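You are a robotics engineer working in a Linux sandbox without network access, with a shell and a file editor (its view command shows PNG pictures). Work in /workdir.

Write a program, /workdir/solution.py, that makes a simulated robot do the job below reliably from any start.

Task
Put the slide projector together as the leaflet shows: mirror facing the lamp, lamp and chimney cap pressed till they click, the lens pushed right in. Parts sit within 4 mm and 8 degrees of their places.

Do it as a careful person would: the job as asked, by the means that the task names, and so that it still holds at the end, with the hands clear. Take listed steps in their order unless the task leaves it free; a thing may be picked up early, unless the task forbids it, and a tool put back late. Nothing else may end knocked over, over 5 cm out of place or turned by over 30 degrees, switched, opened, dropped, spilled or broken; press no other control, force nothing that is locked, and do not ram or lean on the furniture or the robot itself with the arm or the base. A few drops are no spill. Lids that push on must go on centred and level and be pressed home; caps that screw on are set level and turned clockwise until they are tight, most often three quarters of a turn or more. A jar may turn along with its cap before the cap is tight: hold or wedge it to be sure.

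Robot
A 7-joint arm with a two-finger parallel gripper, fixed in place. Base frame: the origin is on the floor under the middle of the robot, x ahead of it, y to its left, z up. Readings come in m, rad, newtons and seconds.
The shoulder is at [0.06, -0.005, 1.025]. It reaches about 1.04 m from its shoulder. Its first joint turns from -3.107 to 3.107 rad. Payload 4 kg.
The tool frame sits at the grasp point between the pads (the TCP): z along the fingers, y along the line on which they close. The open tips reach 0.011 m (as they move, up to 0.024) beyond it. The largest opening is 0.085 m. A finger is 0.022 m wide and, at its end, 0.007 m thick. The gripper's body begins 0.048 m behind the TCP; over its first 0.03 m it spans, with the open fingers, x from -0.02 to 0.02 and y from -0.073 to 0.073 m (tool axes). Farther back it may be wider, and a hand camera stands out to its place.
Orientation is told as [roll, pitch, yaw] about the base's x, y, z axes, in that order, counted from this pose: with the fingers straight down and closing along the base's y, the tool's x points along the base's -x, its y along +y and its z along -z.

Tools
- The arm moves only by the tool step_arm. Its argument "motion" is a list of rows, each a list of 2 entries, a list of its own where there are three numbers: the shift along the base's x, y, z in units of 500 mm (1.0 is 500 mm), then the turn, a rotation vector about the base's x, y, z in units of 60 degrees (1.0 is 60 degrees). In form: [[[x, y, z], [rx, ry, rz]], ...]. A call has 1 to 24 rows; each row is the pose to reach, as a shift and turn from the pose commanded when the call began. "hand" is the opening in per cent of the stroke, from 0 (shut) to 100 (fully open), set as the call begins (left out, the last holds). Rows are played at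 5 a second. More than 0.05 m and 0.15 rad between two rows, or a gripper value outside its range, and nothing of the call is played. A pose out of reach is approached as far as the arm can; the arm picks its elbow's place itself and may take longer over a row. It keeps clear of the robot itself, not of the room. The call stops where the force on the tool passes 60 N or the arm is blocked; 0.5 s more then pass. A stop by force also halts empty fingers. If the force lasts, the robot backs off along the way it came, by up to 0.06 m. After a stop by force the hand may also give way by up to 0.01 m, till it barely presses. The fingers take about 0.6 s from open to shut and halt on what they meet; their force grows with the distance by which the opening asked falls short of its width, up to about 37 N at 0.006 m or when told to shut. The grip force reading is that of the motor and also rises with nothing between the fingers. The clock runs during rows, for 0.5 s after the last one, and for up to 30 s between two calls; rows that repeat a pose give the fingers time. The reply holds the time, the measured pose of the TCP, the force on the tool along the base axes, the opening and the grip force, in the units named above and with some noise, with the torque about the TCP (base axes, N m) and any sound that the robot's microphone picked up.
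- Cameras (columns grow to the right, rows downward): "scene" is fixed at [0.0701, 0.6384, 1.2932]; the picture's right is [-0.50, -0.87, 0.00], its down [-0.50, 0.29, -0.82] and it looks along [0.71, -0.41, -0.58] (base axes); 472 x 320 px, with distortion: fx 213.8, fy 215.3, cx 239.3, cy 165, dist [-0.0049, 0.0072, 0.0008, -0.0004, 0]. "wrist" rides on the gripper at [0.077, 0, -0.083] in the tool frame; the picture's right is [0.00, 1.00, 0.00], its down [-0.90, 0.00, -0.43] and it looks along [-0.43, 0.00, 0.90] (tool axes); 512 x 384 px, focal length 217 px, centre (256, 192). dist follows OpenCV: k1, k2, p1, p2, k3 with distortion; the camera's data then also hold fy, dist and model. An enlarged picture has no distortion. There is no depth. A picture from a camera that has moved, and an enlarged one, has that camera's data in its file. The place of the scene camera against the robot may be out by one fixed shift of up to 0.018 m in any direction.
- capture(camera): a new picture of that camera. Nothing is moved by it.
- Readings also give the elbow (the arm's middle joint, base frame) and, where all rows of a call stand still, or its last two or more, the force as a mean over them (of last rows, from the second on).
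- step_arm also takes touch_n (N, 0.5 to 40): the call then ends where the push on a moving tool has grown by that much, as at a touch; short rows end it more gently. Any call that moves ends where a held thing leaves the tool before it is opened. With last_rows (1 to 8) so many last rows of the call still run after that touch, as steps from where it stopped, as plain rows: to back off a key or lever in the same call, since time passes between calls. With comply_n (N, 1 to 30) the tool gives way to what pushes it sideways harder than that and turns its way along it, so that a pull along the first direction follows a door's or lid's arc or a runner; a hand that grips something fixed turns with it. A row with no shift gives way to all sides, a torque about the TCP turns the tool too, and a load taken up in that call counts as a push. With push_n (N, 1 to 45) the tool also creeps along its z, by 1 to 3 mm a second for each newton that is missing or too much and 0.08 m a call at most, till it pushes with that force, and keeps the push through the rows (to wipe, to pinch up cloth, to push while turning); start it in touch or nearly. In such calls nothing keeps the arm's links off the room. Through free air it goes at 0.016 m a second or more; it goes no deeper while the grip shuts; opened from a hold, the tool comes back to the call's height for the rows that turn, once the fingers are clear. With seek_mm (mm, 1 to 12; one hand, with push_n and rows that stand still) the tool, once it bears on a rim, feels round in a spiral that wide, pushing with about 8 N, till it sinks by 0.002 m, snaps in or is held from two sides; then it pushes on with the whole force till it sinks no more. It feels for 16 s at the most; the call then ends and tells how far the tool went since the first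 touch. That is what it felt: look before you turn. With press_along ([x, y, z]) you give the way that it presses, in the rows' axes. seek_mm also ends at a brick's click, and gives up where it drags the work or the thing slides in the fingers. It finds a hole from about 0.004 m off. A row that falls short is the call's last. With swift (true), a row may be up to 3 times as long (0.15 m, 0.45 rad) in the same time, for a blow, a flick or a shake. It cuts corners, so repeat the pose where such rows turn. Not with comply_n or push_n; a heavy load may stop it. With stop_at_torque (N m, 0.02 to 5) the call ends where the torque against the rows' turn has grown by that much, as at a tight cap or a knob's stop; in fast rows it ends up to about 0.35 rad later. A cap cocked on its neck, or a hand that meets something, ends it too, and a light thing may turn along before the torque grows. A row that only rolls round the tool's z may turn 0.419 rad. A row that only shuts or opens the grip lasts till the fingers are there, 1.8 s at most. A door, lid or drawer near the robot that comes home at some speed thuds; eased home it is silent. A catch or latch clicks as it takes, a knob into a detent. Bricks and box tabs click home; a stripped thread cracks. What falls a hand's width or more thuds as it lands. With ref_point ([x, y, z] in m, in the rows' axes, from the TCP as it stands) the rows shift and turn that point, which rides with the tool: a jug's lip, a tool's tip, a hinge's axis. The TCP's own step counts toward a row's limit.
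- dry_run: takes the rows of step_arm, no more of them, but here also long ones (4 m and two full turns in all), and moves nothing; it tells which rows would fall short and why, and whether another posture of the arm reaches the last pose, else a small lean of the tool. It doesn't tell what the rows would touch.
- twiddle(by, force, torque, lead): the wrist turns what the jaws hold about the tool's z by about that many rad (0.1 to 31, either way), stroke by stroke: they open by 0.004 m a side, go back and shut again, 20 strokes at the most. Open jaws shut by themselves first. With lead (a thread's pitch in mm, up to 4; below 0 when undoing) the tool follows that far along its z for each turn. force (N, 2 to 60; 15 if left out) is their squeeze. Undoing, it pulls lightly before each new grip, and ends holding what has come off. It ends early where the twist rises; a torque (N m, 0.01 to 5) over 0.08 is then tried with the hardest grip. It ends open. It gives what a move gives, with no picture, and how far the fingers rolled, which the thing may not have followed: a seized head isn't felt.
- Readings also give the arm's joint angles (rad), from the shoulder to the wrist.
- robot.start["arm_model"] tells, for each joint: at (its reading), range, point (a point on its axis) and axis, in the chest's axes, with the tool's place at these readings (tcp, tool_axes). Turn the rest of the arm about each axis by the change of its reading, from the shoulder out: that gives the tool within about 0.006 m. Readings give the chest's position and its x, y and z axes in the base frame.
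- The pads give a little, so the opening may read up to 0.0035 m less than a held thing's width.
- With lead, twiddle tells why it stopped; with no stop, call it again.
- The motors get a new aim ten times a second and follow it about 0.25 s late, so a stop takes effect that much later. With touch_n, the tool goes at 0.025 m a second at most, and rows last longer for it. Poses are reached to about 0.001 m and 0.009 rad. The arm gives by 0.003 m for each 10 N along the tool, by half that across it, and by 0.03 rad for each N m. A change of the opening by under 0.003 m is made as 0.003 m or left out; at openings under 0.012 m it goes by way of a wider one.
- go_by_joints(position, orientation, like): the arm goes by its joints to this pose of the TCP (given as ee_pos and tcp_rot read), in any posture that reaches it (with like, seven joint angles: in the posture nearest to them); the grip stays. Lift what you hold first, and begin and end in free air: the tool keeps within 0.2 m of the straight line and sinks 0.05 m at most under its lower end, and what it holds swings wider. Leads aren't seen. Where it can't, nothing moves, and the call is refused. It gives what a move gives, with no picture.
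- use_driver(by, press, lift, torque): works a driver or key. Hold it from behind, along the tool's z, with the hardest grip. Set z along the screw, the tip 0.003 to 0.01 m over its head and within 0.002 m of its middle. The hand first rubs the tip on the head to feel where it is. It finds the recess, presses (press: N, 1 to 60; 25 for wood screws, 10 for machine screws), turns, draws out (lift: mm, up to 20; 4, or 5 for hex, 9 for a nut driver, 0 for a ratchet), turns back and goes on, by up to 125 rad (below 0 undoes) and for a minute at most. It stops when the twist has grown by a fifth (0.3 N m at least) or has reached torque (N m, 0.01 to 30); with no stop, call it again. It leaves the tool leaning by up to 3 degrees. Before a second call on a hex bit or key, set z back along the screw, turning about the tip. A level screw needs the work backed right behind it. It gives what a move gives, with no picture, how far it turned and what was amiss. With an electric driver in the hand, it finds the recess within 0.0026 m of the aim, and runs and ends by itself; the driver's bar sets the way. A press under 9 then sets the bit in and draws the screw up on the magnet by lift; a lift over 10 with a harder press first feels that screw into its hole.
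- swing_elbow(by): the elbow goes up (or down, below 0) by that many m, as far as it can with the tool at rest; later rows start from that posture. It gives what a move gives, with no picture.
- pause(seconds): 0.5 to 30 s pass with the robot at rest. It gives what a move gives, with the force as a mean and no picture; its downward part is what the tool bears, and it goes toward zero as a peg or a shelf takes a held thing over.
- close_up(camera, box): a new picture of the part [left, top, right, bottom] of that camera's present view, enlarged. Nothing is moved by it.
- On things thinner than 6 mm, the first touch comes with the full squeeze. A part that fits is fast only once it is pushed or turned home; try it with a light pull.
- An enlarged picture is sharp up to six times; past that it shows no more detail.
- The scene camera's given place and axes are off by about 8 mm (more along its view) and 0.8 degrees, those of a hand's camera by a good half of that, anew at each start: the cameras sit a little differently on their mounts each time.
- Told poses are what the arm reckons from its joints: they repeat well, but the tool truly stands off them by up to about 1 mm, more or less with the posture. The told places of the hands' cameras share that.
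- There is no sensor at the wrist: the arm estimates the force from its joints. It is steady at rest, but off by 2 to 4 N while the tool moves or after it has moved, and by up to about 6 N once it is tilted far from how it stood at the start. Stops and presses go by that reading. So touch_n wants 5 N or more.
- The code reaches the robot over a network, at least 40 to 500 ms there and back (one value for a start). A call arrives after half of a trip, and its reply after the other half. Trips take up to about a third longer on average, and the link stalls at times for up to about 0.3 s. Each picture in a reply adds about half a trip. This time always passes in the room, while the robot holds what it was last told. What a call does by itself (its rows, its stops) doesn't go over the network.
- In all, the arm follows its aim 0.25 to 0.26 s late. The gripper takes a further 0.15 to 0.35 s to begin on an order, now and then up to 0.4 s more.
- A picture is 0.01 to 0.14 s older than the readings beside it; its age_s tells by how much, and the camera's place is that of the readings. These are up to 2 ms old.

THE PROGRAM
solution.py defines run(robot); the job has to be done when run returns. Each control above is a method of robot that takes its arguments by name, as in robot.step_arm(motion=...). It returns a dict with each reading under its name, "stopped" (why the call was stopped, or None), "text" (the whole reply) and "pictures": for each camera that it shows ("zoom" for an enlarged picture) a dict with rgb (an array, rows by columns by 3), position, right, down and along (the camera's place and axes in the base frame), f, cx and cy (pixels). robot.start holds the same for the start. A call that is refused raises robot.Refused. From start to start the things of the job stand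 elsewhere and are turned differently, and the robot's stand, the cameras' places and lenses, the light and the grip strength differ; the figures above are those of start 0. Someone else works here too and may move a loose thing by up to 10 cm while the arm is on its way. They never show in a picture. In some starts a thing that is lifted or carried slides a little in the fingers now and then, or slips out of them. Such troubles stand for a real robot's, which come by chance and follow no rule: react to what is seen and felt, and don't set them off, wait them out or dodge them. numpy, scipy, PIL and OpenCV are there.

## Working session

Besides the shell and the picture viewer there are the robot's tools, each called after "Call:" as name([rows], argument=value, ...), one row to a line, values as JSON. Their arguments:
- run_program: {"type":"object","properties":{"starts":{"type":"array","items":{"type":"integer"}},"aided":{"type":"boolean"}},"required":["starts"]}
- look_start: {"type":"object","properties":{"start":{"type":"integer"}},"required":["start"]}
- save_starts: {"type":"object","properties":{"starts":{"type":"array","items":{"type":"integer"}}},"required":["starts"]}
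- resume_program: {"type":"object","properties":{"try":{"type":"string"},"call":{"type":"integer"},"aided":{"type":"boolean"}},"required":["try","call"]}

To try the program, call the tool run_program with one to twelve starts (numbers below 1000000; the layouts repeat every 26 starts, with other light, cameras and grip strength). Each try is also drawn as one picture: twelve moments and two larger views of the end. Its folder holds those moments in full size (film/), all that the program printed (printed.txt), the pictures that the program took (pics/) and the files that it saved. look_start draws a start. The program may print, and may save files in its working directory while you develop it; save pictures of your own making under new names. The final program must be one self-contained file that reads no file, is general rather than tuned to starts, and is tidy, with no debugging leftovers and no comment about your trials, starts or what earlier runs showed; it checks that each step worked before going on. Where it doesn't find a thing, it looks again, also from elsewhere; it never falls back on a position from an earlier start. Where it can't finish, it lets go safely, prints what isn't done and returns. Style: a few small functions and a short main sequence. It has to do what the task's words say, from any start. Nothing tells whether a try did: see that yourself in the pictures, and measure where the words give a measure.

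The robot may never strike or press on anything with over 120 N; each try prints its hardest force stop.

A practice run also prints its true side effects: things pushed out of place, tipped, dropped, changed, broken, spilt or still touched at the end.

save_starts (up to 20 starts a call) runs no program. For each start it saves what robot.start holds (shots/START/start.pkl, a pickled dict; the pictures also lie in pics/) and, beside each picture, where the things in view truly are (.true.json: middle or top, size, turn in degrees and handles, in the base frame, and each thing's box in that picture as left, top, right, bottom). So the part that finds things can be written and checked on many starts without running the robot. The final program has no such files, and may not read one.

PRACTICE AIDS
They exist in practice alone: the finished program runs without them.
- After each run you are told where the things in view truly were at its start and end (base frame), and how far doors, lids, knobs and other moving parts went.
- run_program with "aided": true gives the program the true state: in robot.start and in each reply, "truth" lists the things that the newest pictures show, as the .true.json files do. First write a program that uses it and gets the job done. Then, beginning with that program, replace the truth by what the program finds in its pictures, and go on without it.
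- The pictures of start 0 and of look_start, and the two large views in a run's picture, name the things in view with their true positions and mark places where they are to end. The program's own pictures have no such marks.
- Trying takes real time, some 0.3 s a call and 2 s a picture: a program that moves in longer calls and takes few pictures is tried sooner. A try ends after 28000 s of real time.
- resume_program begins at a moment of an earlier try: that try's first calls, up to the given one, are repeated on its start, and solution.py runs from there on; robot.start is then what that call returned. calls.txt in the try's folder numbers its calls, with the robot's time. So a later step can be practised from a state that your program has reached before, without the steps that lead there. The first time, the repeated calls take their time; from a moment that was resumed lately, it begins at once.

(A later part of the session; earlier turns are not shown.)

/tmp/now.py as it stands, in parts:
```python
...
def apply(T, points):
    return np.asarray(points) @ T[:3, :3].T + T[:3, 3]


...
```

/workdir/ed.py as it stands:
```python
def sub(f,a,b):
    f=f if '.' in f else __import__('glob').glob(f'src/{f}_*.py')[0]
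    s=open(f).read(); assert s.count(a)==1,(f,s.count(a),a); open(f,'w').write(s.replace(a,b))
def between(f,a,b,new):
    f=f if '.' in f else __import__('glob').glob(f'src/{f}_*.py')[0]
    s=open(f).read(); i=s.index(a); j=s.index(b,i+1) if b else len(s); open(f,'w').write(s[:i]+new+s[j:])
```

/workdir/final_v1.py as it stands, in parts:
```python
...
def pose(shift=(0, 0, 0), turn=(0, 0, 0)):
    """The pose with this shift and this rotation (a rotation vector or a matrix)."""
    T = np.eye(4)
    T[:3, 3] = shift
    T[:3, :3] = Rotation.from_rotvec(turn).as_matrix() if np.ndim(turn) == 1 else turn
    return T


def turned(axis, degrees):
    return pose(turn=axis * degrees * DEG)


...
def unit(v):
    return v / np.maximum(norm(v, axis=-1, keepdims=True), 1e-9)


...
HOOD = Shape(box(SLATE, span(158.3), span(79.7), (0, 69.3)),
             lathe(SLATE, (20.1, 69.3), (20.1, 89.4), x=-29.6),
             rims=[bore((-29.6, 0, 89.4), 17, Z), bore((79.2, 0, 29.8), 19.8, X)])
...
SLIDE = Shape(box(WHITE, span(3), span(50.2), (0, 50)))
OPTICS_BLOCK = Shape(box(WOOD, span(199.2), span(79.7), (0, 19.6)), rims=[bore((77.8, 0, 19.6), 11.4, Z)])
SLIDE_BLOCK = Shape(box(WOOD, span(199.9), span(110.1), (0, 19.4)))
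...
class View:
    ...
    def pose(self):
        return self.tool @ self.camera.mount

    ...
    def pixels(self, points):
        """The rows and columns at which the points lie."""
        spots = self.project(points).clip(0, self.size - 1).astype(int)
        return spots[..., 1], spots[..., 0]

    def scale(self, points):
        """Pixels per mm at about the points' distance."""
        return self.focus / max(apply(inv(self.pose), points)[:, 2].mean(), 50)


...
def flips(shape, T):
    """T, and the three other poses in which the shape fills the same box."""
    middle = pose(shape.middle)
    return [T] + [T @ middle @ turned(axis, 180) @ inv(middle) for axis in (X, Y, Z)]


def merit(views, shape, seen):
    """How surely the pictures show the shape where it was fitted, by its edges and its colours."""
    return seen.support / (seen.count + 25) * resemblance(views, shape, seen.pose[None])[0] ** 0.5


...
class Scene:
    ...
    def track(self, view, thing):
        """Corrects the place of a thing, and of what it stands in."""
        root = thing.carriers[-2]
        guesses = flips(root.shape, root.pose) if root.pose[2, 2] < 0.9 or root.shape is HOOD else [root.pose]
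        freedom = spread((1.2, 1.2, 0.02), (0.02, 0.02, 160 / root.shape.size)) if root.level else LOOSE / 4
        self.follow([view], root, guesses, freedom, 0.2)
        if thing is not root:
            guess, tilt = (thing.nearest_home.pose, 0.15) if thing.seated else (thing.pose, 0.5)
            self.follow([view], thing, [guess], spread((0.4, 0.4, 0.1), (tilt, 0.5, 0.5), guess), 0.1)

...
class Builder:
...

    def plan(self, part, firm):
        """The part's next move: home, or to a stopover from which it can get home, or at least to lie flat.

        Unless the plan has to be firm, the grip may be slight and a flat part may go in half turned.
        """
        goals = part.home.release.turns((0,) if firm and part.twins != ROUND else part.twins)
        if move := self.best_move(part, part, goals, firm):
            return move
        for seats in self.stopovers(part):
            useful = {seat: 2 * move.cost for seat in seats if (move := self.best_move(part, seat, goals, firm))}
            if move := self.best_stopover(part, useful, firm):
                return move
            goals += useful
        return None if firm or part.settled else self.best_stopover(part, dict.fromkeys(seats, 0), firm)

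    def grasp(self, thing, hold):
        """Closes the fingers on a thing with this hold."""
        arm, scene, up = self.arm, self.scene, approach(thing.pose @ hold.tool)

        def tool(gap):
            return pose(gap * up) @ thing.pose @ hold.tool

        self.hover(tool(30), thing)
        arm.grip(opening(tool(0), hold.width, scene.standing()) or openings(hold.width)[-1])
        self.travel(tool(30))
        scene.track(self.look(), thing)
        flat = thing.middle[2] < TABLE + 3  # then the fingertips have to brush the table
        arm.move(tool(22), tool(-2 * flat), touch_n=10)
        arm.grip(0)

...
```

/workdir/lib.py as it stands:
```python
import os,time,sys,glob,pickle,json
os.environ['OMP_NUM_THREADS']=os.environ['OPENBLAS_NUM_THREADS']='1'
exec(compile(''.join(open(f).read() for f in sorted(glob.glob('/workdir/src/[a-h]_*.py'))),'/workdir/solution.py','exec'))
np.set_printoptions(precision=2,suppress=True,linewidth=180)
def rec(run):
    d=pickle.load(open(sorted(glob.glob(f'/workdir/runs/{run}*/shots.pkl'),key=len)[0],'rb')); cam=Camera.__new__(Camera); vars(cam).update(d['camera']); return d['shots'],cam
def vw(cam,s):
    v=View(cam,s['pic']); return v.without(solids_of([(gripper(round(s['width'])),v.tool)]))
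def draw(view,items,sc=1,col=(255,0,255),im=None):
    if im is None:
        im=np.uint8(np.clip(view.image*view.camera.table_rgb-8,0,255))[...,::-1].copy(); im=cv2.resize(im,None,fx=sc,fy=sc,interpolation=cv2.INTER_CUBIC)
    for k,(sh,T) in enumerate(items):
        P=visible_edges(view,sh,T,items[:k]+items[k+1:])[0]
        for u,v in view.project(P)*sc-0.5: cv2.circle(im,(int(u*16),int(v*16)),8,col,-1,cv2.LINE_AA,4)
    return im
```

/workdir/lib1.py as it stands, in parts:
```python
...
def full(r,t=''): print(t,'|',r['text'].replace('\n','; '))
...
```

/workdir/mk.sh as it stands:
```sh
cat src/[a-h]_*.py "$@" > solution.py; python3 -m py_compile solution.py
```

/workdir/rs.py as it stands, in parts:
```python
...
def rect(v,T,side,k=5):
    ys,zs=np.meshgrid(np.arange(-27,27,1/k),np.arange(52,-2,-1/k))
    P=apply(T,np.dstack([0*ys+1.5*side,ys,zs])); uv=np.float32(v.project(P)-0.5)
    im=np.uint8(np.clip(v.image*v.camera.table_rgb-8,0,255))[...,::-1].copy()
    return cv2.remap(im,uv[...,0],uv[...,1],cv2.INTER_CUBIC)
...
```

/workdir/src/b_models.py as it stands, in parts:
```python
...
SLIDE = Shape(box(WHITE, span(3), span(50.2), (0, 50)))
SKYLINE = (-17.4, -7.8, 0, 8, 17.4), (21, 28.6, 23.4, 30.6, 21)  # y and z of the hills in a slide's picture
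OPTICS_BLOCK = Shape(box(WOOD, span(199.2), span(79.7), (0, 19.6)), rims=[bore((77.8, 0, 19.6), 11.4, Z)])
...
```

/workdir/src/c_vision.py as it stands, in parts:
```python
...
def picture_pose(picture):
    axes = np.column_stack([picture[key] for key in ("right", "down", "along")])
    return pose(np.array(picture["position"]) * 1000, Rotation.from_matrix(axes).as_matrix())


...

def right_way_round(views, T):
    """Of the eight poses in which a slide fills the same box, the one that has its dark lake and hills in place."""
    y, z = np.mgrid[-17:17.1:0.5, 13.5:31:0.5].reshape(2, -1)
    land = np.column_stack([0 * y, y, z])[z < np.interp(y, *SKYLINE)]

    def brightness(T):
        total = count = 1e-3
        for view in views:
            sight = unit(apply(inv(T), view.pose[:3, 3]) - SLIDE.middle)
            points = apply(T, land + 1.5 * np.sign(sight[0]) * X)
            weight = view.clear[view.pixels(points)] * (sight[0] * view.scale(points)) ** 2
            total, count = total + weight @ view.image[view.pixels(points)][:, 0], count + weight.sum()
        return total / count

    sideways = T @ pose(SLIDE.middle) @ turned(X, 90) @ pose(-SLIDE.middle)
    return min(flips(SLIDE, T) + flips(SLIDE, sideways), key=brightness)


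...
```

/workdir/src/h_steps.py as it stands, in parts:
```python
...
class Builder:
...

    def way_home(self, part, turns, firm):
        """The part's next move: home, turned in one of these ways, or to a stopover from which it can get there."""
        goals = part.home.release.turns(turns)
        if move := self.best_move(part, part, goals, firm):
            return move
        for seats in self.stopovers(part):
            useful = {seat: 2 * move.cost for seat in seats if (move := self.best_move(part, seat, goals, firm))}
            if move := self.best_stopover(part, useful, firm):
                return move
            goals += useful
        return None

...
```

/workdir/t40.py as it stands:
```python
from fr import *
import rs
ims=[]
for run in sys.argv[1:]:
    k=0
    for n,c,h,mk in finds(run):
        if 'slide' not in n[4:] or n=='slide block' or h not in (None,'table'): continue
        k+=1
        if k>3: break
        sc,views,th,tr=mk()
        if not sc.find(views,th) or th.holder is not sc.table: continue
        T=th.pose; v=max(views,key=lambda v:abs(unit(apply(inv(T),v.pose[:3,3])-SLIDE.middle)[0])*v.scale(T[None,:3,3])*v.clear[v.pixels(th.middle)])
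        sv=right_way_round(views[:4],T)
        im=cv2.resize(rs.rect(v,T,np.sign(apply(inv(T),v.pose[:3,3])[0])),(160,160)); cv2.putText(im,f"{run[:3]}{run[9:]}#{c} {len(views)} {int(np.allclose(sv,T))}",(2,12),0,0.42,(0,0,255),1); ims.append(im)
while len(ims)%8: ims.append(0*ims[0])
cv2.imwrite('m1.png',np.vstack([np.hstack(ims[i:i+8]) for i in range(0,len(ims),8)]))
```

View /workdir/m1.png

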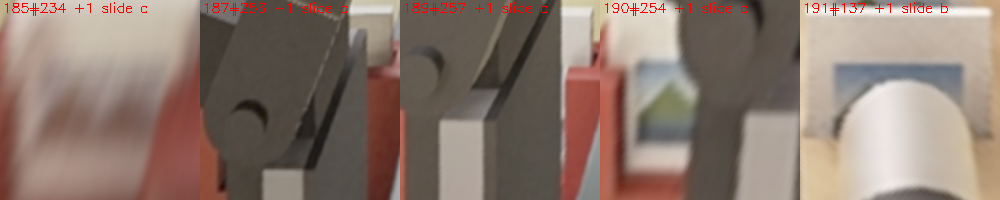

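```bash
cd /workdir && sed "s/^WHICH=.*/WHICH=('first slide','second slide')/" drop4.py > drop5.py && sh mk.sh dbg.py drop5.py && cat cm.py
```

```text
# very compact per-part log: python3 cm.py RUNGLOB [part]
import sys,glob,re
for f in sorted(glob.glob(f'runs/{sys.argv[1]}*/log.txt')):
    out=[]; o=''; ins=False; lows=[]
    for l in open(f):
        l=l.strip(); w=l.split()
        if not w: continue
        if l.startswith('=='): out.append(o); o=' '.join(x[:4] for x in l.split('(')[0][3:].split())+':'
        elif w[0]=='fit':
            v=[float(x) for x in re.findall(r'-?\d+\.\d*',l)[1:7]]; m=max(map(abs,v[:3])); a=max(map(abs,v[3:])); n=l.split(']')[1].split()
            if (float(w[1])<0.3 or m>3.5 or a>3.5) and not (n[1]=='lamp' and float(w[1])>0.25 and a<4): o+=f' {n[1][:4]}{w[1][1:]}({m:.0f},{a:.0f}°)'
        elif w[0] in('press','pinch','draw_base_nearer'): o+=' |'+w[0][:5]; ins=True; last=w[0]
        elif w[0] in('pick','put','inspect'): last=w[0]; ins=False
        elif w[0]=='hold':
            a,b=[[float(x) for x in g.split()] for g in re.findall(r'\[([^]]*)\]',l)[:2]]
            if max(map(abs,a))>3 or max(map(abs,b))>2.5: o+=f'<slid{a}err{b}>'.replace(' ','')
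        elif w[0]=='insert': o+=' '; ins=True
        elif w[0]=='/insert': ins=False
        elif w[0]=='plan' and 'base' not in l and 'hood' not in l[18:] and 'carrier' not in l[20:]: o+=' PLAN'+('-' if 'None' in l else '>')
        elif w[0][0]=='#' and w[1]!='pic':
            if ins and 'seek' in l: o+='S'
            elif ins and 'push_n' in l: o+=re.search(r'push_n=(\d)',l).group(1).replace('6','')
            m=re.search(r'heard: (\w+)',l)
            if m: o+='*' if m.group(1)=='snap' else '*'+m.group(1)
        elif w[0]=='INSTALLED':
            v=[float(x) for x in re.findall(r'-?\d+\.\d*',l)[:3]]
            if v[0]>1.5 or abs(v[1])>1.5 or v[2]>2.5: o+=str(v).replace(' ','')
        elif w[0]=='!!': o+=' !!'+l[11:].replace('the arm stopped: stopped in row','row').replace('the force on the tool changed','touch;').split(';')[0][:45]+'!!'
        elif w[0]=='find' and ('False' in l or float(re.search(r'(True|False) (\S+)',l).group(2))<0.2): o+=' f:'+''.join(x[:4] for x in w[1:3] if not x.isdigit())+('+' if 'True' in l else '-')+re.search(r'(True|False) (\S+)',l).group(2)[1:]
        elif 'Error' in l: o+=' '+l
        elif w[0]=='end': o+=' END '+w[1]
    out.append(o); res=[]
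    for o in out:
        if o and (len(sys.argv)<3 or sys.argv[2] in o[:10]) and not o.strip().endswith(':') and (not res or o!=res[-1]): res.append(o.strip())
    print('##',f.split('/')[1][4:],' '.join(res))
```

Call:
run_program(starts=[3,4,12,15,20,23], aided=true)

```text
start 3: the program ran to its end; ended at 545 s after 235 calls; force stops 0; side effects: none; picture: runs/059_start3/film.png
truly, at the start (base frame, m): projector base middle [0.623, -0.015, 0.782], turned 171.0 degrees; lamp mirror middle [0.526, 0.35, 0.779], turned -111.0 degrees; condenser lens middle [0.54, 0.386, 0.779], turned -111.0 degrees; heat filter middle [0.498, 0.279, 0.779], turned -111.0 degrees; condenser lens middle [0.512, 0.315, 0.779], turned -111.0 degrees; lamp hood middle [0.764, 0.2, 0.785], turned -97.0 degrees; slide carrier middle [0.576, -0.171, 0.773], turned -105.0 degrees; mountain slide middle [0.575, -0.217, 0.769], turned -105.0 degrees; mountain slide middle [0.565, -0.254, 0.769], turned -105.0 degrees; projection lens middle [0.549, -0.309, 0.781], turned -105.0 degrees; projector lamp middle [0.584, 0.161, 0.753], turned -46.0 degrees; chimney cap middle [0.702, -0.259, 0.751], turned -30.0 degrees; slide block middle [0.567, -0.246, 0.754], turned -105.0 degrees; projector leaflet middle [0.939, -0.036, 0.873], turned -89.0 degrees
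truly, at the end (base frame, m): projector base middle [0.623, -0.015, 0.782], turned 171.0 degrees; lamp mirror middle [0.526, 0.35, 0.779], turned -112.0 degrees; condenser lens middle [0.54, 0.386, 0.779], turned -112.0 degrees; heat filter middle [0.498, 0.28, 0.779], turned -112.0 degrees; condenser lens middle [0.512, 0.315, 0.779], turned -112.0 degrees; lamp hood middle [0.66, -0.02, 0.809], turned 171.0 degrees; slide carrier middle [0.563, 0.026, 0.777], turned 171.0 degrees; mountain slide middle [0.559, -0.004, 0.794], turned -9.0 degrees; mountain slide middle [0.568, 0.057, 0.794], turned 171.0 degrees; projection lens middle [0.547, -0.309, 0.781], turned -105.0 degrees; projector lamp middle [0.584, 0.161, 0.753], turned -46.0 degrees; chimney cap middle [0.702, -0.259, 0.751], turned -30.0 degrees; optics block middle [0.513, 0.319, 0.75], turned -112.0 degrees; slide block middle [0.564, -0.246, 0.754], turned -105.0 degrees
failed []

start 4: the program ran to its end; ended at 959 s after 367 calls; force stops 0; side effects: none; picture: runs/059_start4/film.png
truly, at the start (base frame, m): projector base middle [0.529, 0.025, 0.782], turned 150.0 degrees; lamp mirror middle [0.513, 0.425, 0.779], turned -124.0 degrees; condenser lens middle [0.534, 0.457, 0.779], turned -124.0 degrees; heat filter middle [0.47, 0.362, 0.779], turned -124.0 degrees; condenser lens middle [0.492, 0.394, 0.779], turned -124.0 degrees; lamp hood middle [0.646, 0.315, 0.785], turned 86.0 degrees; slide carrier middle [0.536, -0.204, 0.773], turned -119.0 degrees; mountain slide middle [0.523, -0.25, 0.769], turned -119.0 degrees; mountain slide middle [0.505, -0.283, 0.769], turned -119.0 degrees; projection lens middle [0.477, -0.333, 0.781], turned -119.0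 degrees; projector lamp middle [0.488, 0.226, 0.752], turned 112.0 degrees; chimney cap middle [0.726, -0.047, 0.751], turned 163.0 degrees; slide block middle [0.509, -0.275, 0.754], turned -119.0 degrees
truly, at the end (base frame, m): projector base middle [0.605, 0.08, 0.782], turned 152.0 degrees; lamp mirror middle [0.513, 0.425, 0.779], turned -124.0 degrees; condenser lens middle [0.534, 0.457, 0.779], turned -124.0 degrees; heat filter middle [0.47, 0.362, 0.779], turned -124.0 degrees; condenser lens middle [0.492, 0.394, 0.779], turned -124.0 degrees; lamp hood middle [0.637, 0.062, 0.809], turned 152.0 degrees; slide carrier middle [0.562, 0.138, 0.777], turned 152.0 degrees; mountain slide middle [0.547, 0.111, 0.794], turned -28.0 degrees; mountain slide middle [0.577, 0.166, 0.794], turned -28.0 degrees; projection lens middle [0.476, -0.335, 0.781], turned -119.0 degrees; projector lamp middle [0.488, 0.226, 0.752], turned 112.0 degrees; chimney cap middle [0.726, -0.047, 0.751], turned 163.0 degrees; optics block middle [0.494, 0.397, 0.75], turned -124.0 degrees
failed []

start 12: the program ran to its end; ended at 960 s after 330 calls; force stops 0; side effects: none; picture: runs/059_start12/film.png
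truly, at the start (base frame, m): projector base middle [0.57, -0.029, 0.782], turned -56.0 degrees; lamp mirror middle [0.482, 0.277, 0.779], turned -86.0 degrees; condenser lens middle [0.48, 0.315, 0.779], turned -86.0 degrees; heat filter middle [0.487, 0.201, 0.779], turned -86.0 degrees; condenser lens middle [0.484, 0.239, 0.779], turned -86.0 degrees; lamp hood middle [0.722, 0.288, 0.785], turned 125.0 degrees; slide carrier middle [0.516, -0.248, 0.773], turned -107.0 degrees; mountain slide middle [0.513, -0.294, 0.769], turned -107.0 degrees; mountain slide middle [0.502, -0.331, 0.769], turned -107.0 degrees; projection lens middle [0.484, -0.385, 0.781], turned -107.0 degrees; projector lamp middle [0.587, 0.318, 0.753], turned 13.0 degrees; chimney cap middle [0.684, -0.234, 0.751], turned 123.0 degrees; slide block middle [0.504, -0.322, 0.754], turned -107.0 degrees
truly, at the end (base frame, m): projector base middle [0.57, -0.029, 0.782], turned -56.0 degrees; lamp mirror middle [0.482, 0.277, 0.779], turned -86.0 degrees; condenser lens middle [0.48, 0.315, 0.779], turned -86.0 degrees; heat filter middle [0.487, 0.201, 0.779], turned -86.0 degrees; condenser lens middle [0.484, 0.239, 0.779], turned -86.0 degrees; lamp hood middle [0.549, 0.001, 0.809], turned -56.0 degrees; slide carrier middle [0.581, -0.101, 0.777], turned -56.0 degrees; mountain slide middle [0.607, -0.084, 0.794], turned 124.0 degrees; mountain slide middle [0.556, -0.118, 0.794], turned -56.0 degrees; projection lens middle [0.484, -0.385, 0.781], turned -107.0 degrees; projector lamp middle [0.587, 0.318, 0.753], turned 13.0 degrees; chimney cap middle [0.684, -0.234, 0.751], turned 123.0 degrees; slide block middle [0.503, -0.323, 0.754], turned -107.0 degrees
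failed []

start 15: the program ran to its end; ended at 908 s after 344 calls; force stops 0; side effects: none; picture: runs/059_start15/film.png
truly, at the start (base frame, m): projector base middle [0.484, -0.002, 0.782], turned -87.0 degrees; lamp mirror middle [0.5, 0.342, 0.779], turned -113.0 degrees; condenser lens middle [0.515, 0.377, 0.779], turned -113.0 degrees; heat filter middle [0.47, 0.272, 0.779], turned -113.0 degrees; condenser lens middle [0.485, 0.307, 0.779], turned -113.0 degrees; lamp hood middle [0.711, 0.152, 0.785], turned -6.0 degrees; slide carrier middle [0.489, -0.29, 0.773], turned -77.0 degrees; mountain slide middle [0.51, -0.332, 0.769], turned -77.0 degrees; mountain slide middle [0.519, -0.369, 0.769], turned -77.0 degrees; projection lens middle [0.532, -0.424, 0.781], turned -77.0 degrees; projector lamp middle [0.508, 0.169, 0.753], turned 76.0 degrees; chimney cap middle [0.73, -0.252, 0.751], turned -24.0 degrees; slide block middle [0.517, -0.36, 0.754], turned -77.0 degrees
truly, at the end (base frame, m): projector base middle [0.484, -0.002, 0.782], turned -87.0 degrees; lamp mirror middle [0.5, 0.342, 0.779], turned -113.0 degrees; condenser lens middle [0.515, 0.377, 0.779], turned -113.0 degrees; heat filter middle [0.47, 0.272, 0.779], turned -113.0 degrees; condenser lens middle [0.485, 0.307, 0.779], turned -113.0 degrees; lamp hood middle [0.482, 0.035, 0.809], turned -87.0 degrees; slide carrier middle [0.457, -0.07, 0.777], turned -87.0 degrees; mountain slide middle [0.487, -0.068, 0.794], turned -87.0 degrees; mountain slide middle [0.426, -0.072, 0.794], turned -87.0 degrees; projection lens middle [0.533, -0.426, 0.781], turned -77.0 degrees; projector lamp middle [0.508, 0.169, 0.753], turned 76.0 degrees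; chimney cap middle [0.73, -0.252, 0.751], turned -24.0 degrees; slide block middle [0.518, -0.362, 0.754], turned -77.0 degrees
failed []

start 20: the program ran to its end; ended at 539 s after 229 calls; force stops 0; side effects: none; picture: runs/059_start20/film.png
truly, at the start (base frame, m): projector base middle [0.509, -0.006, 0.782], turned 73.0 degrees; lamp mirror middle [0.462, 0.407, 0.779], turned -65.0 degrees; condenser lens middle [0.446, 0.442, 0.779], turned -65.0 degrees; heat filter middle [0.494, 0.338, 0.779], turned -65.0 degrees; condenser lens middle [0.478, 0.373, 0.779], turned -65.0 degrees; lamp hood middle [0.688, 0.267, 0.785], turned -117.0 degrees; slide carrier middle [0.608, -0.268, 0.773], turned -101.0 degrees; mountain slide middle [0.609, -0.315, 0.769], turned -101.0 degrees; mountain slide middle [0.602, -0.352, 0.769], turned -101.0 degrees; projection lens middle [0.591, -0.408, 0.781], turned -101.0 degrees; projector lamp middle [0.477, 0.198, 0.753], turned -157.0 degrees; chimney cap middle [0.656, -0.054, 0.751], turned -15.0 degrees
truly, at the end (base frame, m): projector base middle [0.509, -0.006, 0.782], turned 73.0 degrees; lamp mirror middle [0.462, 0.407, 0.779], turned -65.0 degrees; condenser lens middle [0.446, 0.442, 0.779], turned -65.0 degrees; heat filter middle [0.494, 0.338, 0.779], turned -65.0 degrees; condenser lens middle [0.478, 0.373, 0.779], turned -65.0 degrees; lamp hood middle [0.498, -0.041, 0.809], turned 73.0 degrees; slide carrier middle [0.558, 0.049, 0.777], turned 74.0 degrees; mountain slide middle [0.529, 0.057, 0.794], turned -106.0 degrees; mountain slide middle [0.588, 0.04, 0.794], turned -106.0 degrees; projection lens middle [0.59, -0.41, 0.781], turned -101.0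 degrees; projector lamp middle [0.477, 0.198, 0.753], turned -157.0 degrees; chimney cap middle [0.656, -0.054, 0.751], turned -15.0 degrees
failed []

start 23: the program ran to its end; ended at 752 s after 282 calls; force stops 0; side effects: none; picture: runs/059_start23/film.png
truly, at the start (base frame, m): projector base middle [0.793, 0.04, 0.782], turned 161.0 degrees; lamp mirror middle [0.665, 0.285, 0.779], turned -90.0 degrees; condenser lens middle [0.666, 0.323, 0.779], turned -90.0 degrees; heat filter middle [0.665, 0.209, 0.779], turned -90.0 degrees; condenser lens middle [0.665, 0.247, 0.779], turned -90.0 degrees; lamp hood middle [0.736, 0.449, 0.785], turned 140.0 degrees; slide carrier middle [0.727, -0.267, 0.773], turned -125.0 degrees; mountain slide middle [0.71, -0.31, 0.769], turned -125.0 degrees; mountain slide middle [0.688, -0.341, 0.769], turned -125.0 degrees; projection lens middle [0.655, -0.388, 0.781], turned -125.0 degrees; projector lamp middle [0.569, 0.238, 0.752], turned -91.0 degrees; chimney cap middle [0.749, -0.171, 0.751], turned 13.0 degrees
truly, at the end (base frame, m): projector base middle [0.772, 0.04, 0.782], turned 162.0 degrees; lamp mirror middle [0.665, 0.285, 0.779], turned -90.0 degrees; condenser lens middle [0.666, 0.323, 0.779], turned -90.0 degrees; heat filter middle [0.665, 0.209, 0.779], turned -90.0 degrees; condenser lens middle [0.665, 0.247, 0.779], turned -90.0 degrees; lamp hood middle [0.807, 0.029, 0.809], turned 162.0 degrees; slide carrier middle [0.718, 0.089, 0.777], turned 163.0 degrees; mountain slide middle [0.709, 0.059, 0.794], turned 163.0 degrees; mountain slide middle [0.728, 0.118, 0.794], turned 163.0 degrees; projector lamp middle [0.569, 0.238, 0.752], turned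 -91.0 degrees; chimney cap middle [0.749, -0.171, 0.751], turned 13.0 degrees; optics block middle [0.665, 0.251, 0.75], turned -90.0 degrees
failed []
```

```bash
cd /workdir && python3 cm.py 059 | cut -c1-700; for s in 3 20; do grep -E 'DROP|plan .* slide|seen (first|second) slide|find (first|second) slide 1|INSTALLED (f|se)' runs/059_start$s/log.txt | sed 's/np.float64//; s/err.*yaw/yaw/; s/array//' | awk '{$1=$1};1' | cut -c1-100 | awk '/^seen/{k=$2 (($5>90||$5<-90)?"T":"S") int(substr($7,1,3)/45); if(k==p) next; p=k} {print}' | head -24; done
```

```text
## start12 hood: !!the lamp lies the other way round!! hood: hood.03(1,0°) hood.23(8,4°) hood.22(6,4°) hood.02(0,0°) !!the hood lies the other way round!! hood: hood.43(7,0°) hood.43(7,0°) hood.43(7,0°) hood.43(7,0°) hood.55(7,0°) hood.55(7,0°) 12[0.6,1.9,0.7] slid carr:  slid.53(4,1°) firs slid: !!test drop!! firs slid: PLAN- PLAN> !!the first slide is not between the fingers!! firs slid: PLAN- PLAN>  PLAN- PLAN> <slid[1.0,-0.1,11.1]err[0.2,0.1,-11.5]> seco slid: !!test drop!! f:slidbloc+.19 seco slid: PLAN- PLAN>  PLAN- PLAN>*thud !!row 5: the held thing left the tool!! seco slid: PLAN- PLAN> lamp.24(2,1°) lamp.25(2,1°)  PLAN- PLAN> slid.28(0,0°) slid.28(0,0°)   END 1069s
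## start15 leaf.72(6,0°) hood: hood.37(5,0°) hood.37(5,0°) hood.37(5,0°) hood.37(5,0°) hood.60(7,0°) hood.60(7,0°) firs slid: !!test drop!! firs slid: PLAN- PLAN> !!row 4: the held thing left the tool!! firs slid: PLAN- PLAN>*thud !!row 14: the held thing left the tool!! firs slid: PLAN- PLAN> !!row 5: the held thing left the tool!! firs slid: PLAN- PLAN> firs.43(5,0°)<slid[1.5,-1.8,4.0]err[-0.5,1.3,1.0]> firs.43(5,0°)<slid[1.6,-0.9,4.2]err[-0.6,0.3,0.8]> S seco slid: seco.61(1,4°) !!test drop!! seco slid: PLAN- PLAN>  PLAN- PLAN>  PLAN- PLAN> !!row 5: the held thing left the tool!! seco slid: PLAN- PLAN><slid[-3.5,-1.8,1.6]err[2.1,2.0,-2.3]> 1 seco.46(5,0°)<slid[0.8,-0.7,8.4]err[0.9,0.4,-3.
## start20 hood: hood.36(4,0°) hood.36(4,0°) hood.36(5,0°) hood.36(5,0°) hood.55(7,0°) hood.55(7,0°) slid carr: 1 firs slid: !!test drop!! firs slid: PLAN- PLAN> lamp.24(0,0°) lamp.24(0,0°)<slid[-1.8,-2.4,0.8]err[1.1,2.6,-2.6]> 1<slid[-0.5,-0.3,3.1]err[1.2,0.0,-0.9]>  firs.27(0,2°) seco slid:*thud !!test drop!! seco slid: PLAN- PLAN- !!the second slide cannot be brought home from !! seco slid: PLAN- PLAN>   END 641s
## start23 hood: PLAN> hood.40(6,0°) hood.40(6,0°) hood.40(7,0°) hood.40(7,0°) hood.48(7,0°) hood.48(7,0°)  hood.52(4,0°) hood.52(4,0°) hood.52(6,0°) hood.52(6,0°) hood.62(8,0°) hood.62(8,0°) 1 slid carr: 1 slid.62(4,3°) firs slid: !!test drop!! firs slid: PLAN- PLAN>  PLAN- PLAN> lamp.43(3,4°) lamp.43(3,4°) 1 seco slid: PLAN>*thud !!test drop!! seco slid: PLAN- |draw_ PLAN- PLAN- !!the second slide cannot be brought home from !! seco slid: PLAN- PLAN>  PLAN- PLAN> 1  seco.71(8,1°) END 839s
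## start3 hood: hood.37(6,0°) hood.37(6,0°) hood.37(6,0°) hood.37(6,0°) hood.55(6,0°) hood.55(6,0°) slid carr: 1 slid.59(6,3°) firs slid: !!test drop!! firs slid: PLAN- PLAN> lamp.19(0,0°) lamp.19(0,0°)  PLAN- PLAN><slid[-3.7,0.6,1.4]err[2.7,-0.6,-2.0]><slid[-3.4,-0.1,0.6]err[2.4,0.0,-1.5]> 1<slid[-2.2,0.8,2.3]err[2.7,-1.0,-3.4]> firs.55(5,0°)<slid[-2.5,-0.1,2.0]err[4.3,0.1,-7.1]> seco slid: !!test drop!! seco slid: PLAN- PLAN>  PLAN- PLAN> lamp.34(1,5°) S1<slid[-2.2,-0.0,0.7]err[2.9,-0.1,-3.2]> 1 END 686s
## start4 leaf.56(209,1°) hood: hood.38(6,0°) hood.39(6,0°) hood.37(5,0°) hood.37(5,0°) hood.55(7,0°) hood.55(7,0°) base.03(0,0°) !!the base is not where it was!! f:base-.04 f:lamp-.00 hood: base.03(1,0°) !!the base is not where it was!! f:base-.05 f:lamp-.00 hood: base.02(1,0°) !!the base is not where it was!! hood: hood.36(5,0°) hood.36(5,0°) hood.36(5,0°) hood.37(5,0°) hood.54(8,0°) hood.54(8,0°) 1 slid carr: 1 firs slid: !!test drop!! firs slid: PLAN- PLAN- !!the first slide cannot be brought home from w!! firs slid: PLAN- PLAN>  PLAN- PLAN> seco slid: !!test drop!! seco slid: PLAN- PLAN> !!the second slide is not between the fingers!! seco slid: PLAN- PLAN>  PLAN- PLAN>  1 END 1077s
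plan first slide True (3, 0.225, ([ 0., 0., -1.]), 'slide carrier', (0.23)) 0.3s
seen first slide yaw 0.7 tilt 0.4/0 0.1s
DROP first slide
find first slide 1 True 0.55 level yaw -72.4 tilt 90.0/90 20.0s
plan first slide True None 0.3s
plan first slide False (50, 2.91, ([ 1., 0., -0.]), 'table', (16.46)) 3.6s
seen first slide yaw -72.3 tilt 90.0/90 0.5s
plan first slide True None 0.2s
plan first slide False (50, 2.91, ([ 0.7, -0. , -0.7]), 'slide block', (10.48)) 0.4s
plan first slide True (3, 0.225, ([ 0., 0., -1.]), 'slide carrier', (0.23)) 0.1s
seen first slide yaw -179.4 tilt 0.6/0 0.1s
INSTALLED first slide [ 0.3 -0.6 0.3] False
plan second slide True (3, 0.0, ([ 0., 0., -1.]), 'slide carrier', (0.0)) 0.0s
seen second slide yaw -0.5 tilt 0.2/0 0.1s
DROP second slide
find second slide 1 True 0.59 level yaw 51.4 tilt 90.0/90 18.6s
plan second slide True None 0.2s
plan second slide False (50, 2.91, ([ 1. , 0. , -0.3]), 'table', (15.2)) 3.2s
seen second slide yaw 51.4 tilt 90.0/90 0.5s
plan second slide True None 0.2s
plan second slide False (50, 2.91, ([ 0.5, 0. , -0.9]), 'slide block', (9.69)) 0.2s
seen second slide yaw 148.4 tilt 90.0/90 0.6s
plan second slide True (3, 0.0, ([ 0., 0., -1.]), 'slide carrier', (0.0)) 0.0s
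seen second slide yaw -0.1 tilt 0.0/1 0.1s
plan first slide True (3, 0.225, ([ 0., 0., -1.]), 'slide carrier', (0.49)) 0.3s
seen first slide yaw -0.2 tilt 0.2/0 0.1s
DROP first slide
find first slide 1 True 0.52 level yaw 179.7 tilt 90.0/90 20.8s
plan first slide True None 0.4s
plan first slide False (50, 2.91, ([ 0.9, -0. , -0.5]), 'slide block', (10.7)) 0.8s
seen first slide yaw 179.3 tilt 90.0/90 0.6s
plan first slide True (3, 0.225, ([ 0., 0., -1.]), 'slide carrier', (0.48)) 0.1s
seen first slide yaw -179.9 tilt 0.5/1 0.1s
INSTALLED first slide [ 0.7 -1. 0.9] False
plan second slide True (3, 0.0, ([ 0., 0., -1.]), 'slide carrier', (0.31)) 0.0s
seen second slide yaw 0.0 tilt 0.2/0 0.1s
DROP second slide
find second slide 1 True 0.54 level yaw -106.9 tilt 90.1/90 13.7s
plan second slide True None 0.2s
plan second slide False None 8.7s
find second slide 1 True 0.58 level yaw -163.5 tilt 90.0/90 13.3s
plan second slide True None 0.2s
plan second slide False (50, 2.91, ([ 0.9, -0. , -0.5]), 'slide block', (14.26)) 0.4s
seen second slide yaw -163.4 tilt 90.0/90 0.5s
plan second slide True (3, 0.0, ([ 0., 0., -1.]), 'slide carrier', (0.49)) 0.0s
seen second slide yaw -179.9 tilt 0.9/1 0.1s
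INSTALLED second slide [ 0.1 -1. 1.2] False
```

```bash
cd /workdir && cat > t42.py <<'EOF'
from lib import *
import rs
ims=[]
for run in ('059_start3','059_start4','059_start12','059_start15','059_start20','059_start23'):
    shots,cam=rec(run)
    for name in ('first slide','second slide'):
        c=[]
        for s in shots:
            if name in s.get('things',{}) and s['things'][name][1]=='table':
                T=s['things'][name][0]; cam.mount=s.get('mount',cam.mount); P=picture_pose(s['pic'])@inv(cam.told)@cam.mount
                e=apply(inv(T),P[:3,3])-(0,0,25); l=apply(inv(P),apply(T,(0,0,25))); uv=l[:2]/l[2]*s['pic']['f']+(s['pic']['cx'],s['pic']['cy'])
                if l[2]>0 and 30<uv[0]<480 and 30<uv[1]<350 and s['pic']['f']>300: c.append((s,T,np.sign(e[0])))
        s,T,side=c[-1]
        cam.mount=s.get('mount',cam.mount); im=cv2.resize(rs.rect(vw(cam,s),T,side),(190,190)); cv2.putText(im,f"{run[9:]} {name[:3]} #{s['call']} {side:+.0f}",(2,12),0,0.45,(0,0,255),1); ims.append(im)
cv2.imwrite('m1.png',np.vstack([np.hstack(ims[:6]),np.hstack(ims[6:])]))
EOF
python3 t42.py
```

```text
(no output)
```

View /workdir/m1.png

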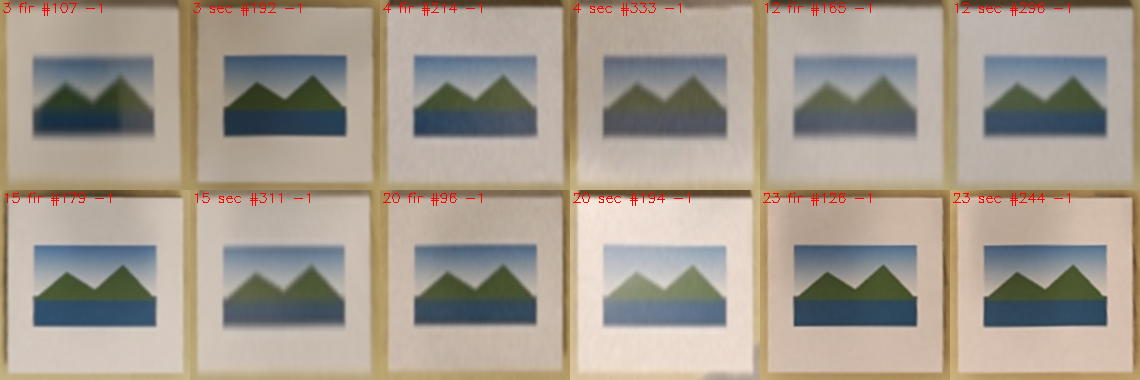

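```bash
cd /workdir && cat > e40.py <<'EOF'
from ed import *
old=open('final_v1.py').read(); i=old.index('    def plan(self, part, firm):'); j=old.index('    def grasp(',i)
between('h','    def way_home(','    def grasp(',old[i:j])
between('b','SKYLINE =','OPTICS_BLOCK =','')
between('c','def right_way_round(','def merit(','''def right_way_up(views, T):
    """A slide's pose, turned in its own plane so that the dark half of its picture is the lower one."""
    y, z = np.mgrid[-17:18, 14:25].reshape(2, -1)

    def brightness(T):
        total = count = 1e-3
        for view in views:
            facing = unit(apply(inv(T), view.pose[:3, 3]) - SLIDE.middle)[0]
            points = apply(T, np.column_stack([np.full(len(y), 1.5 * np.sign(facing)), y, z]))
            weight = view.clear[view.pixels(points)] * (facing * view.scale(points)) ** 2
            total, count = total + weight @ view.image[view.pixels(points)][:, 0], count + weight.sum()
        return total / count

    middle = pose(SLIDE.middle)
    return min((T @ middle @ turned(X, angle) @ inv(middle) for angle in (0, 90, 180, 270)), key=brightness)


''')
sub('f','right_way_round','right_way_up')
sub('f','''        guesses = flips(root.shape, root.pose) if root.pose[2, 2] < 0.9 or root.shape is HOOD else [root.pose]
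''','''        in_doubt = root.shape is HOOD or (root.pose[2, 2] < 0.9 and root.shape is not SLIDE)
        guesses = flips(root.shape, root.pose) if in_doubt else [root.pose]
''')
EOF
python3 e40.py; awk 'length>120' src/*.py; sed -i 's/right_way_round/right_way_up/' t40.py; timeout 570 python3 t40.py 046_start172 044_start171 044_start177 059_start3 059_start4 059_start12 059_start15 059_start20 059_start23
```

```text
(no output)
```

View /workdir/m1.png

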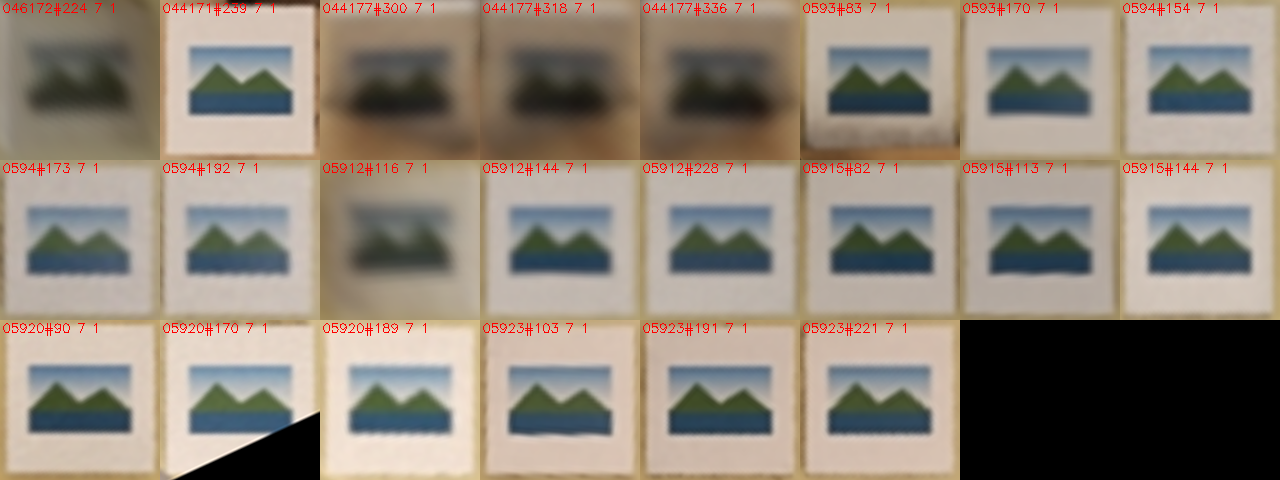

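```bash
cd /workdir && sh mk.sh && cp solution.py final_v2.py && wc -l solution.py && cat > chk.py <<'EOF'
# paste-free check is not possible: truth comes only in the tool reply
EOF
rm chk.py; ls runs/058_start200; cat runs/058_start208/printed.txt
```

```text
1795 solution.py
calls.txt
film
film.png
pics
printed.txt
solution.py
Trouble: the lamp lies the other way round
Trouble: the lens does not go in
Trouble: a pose was out of reach
The projector is put together.
```

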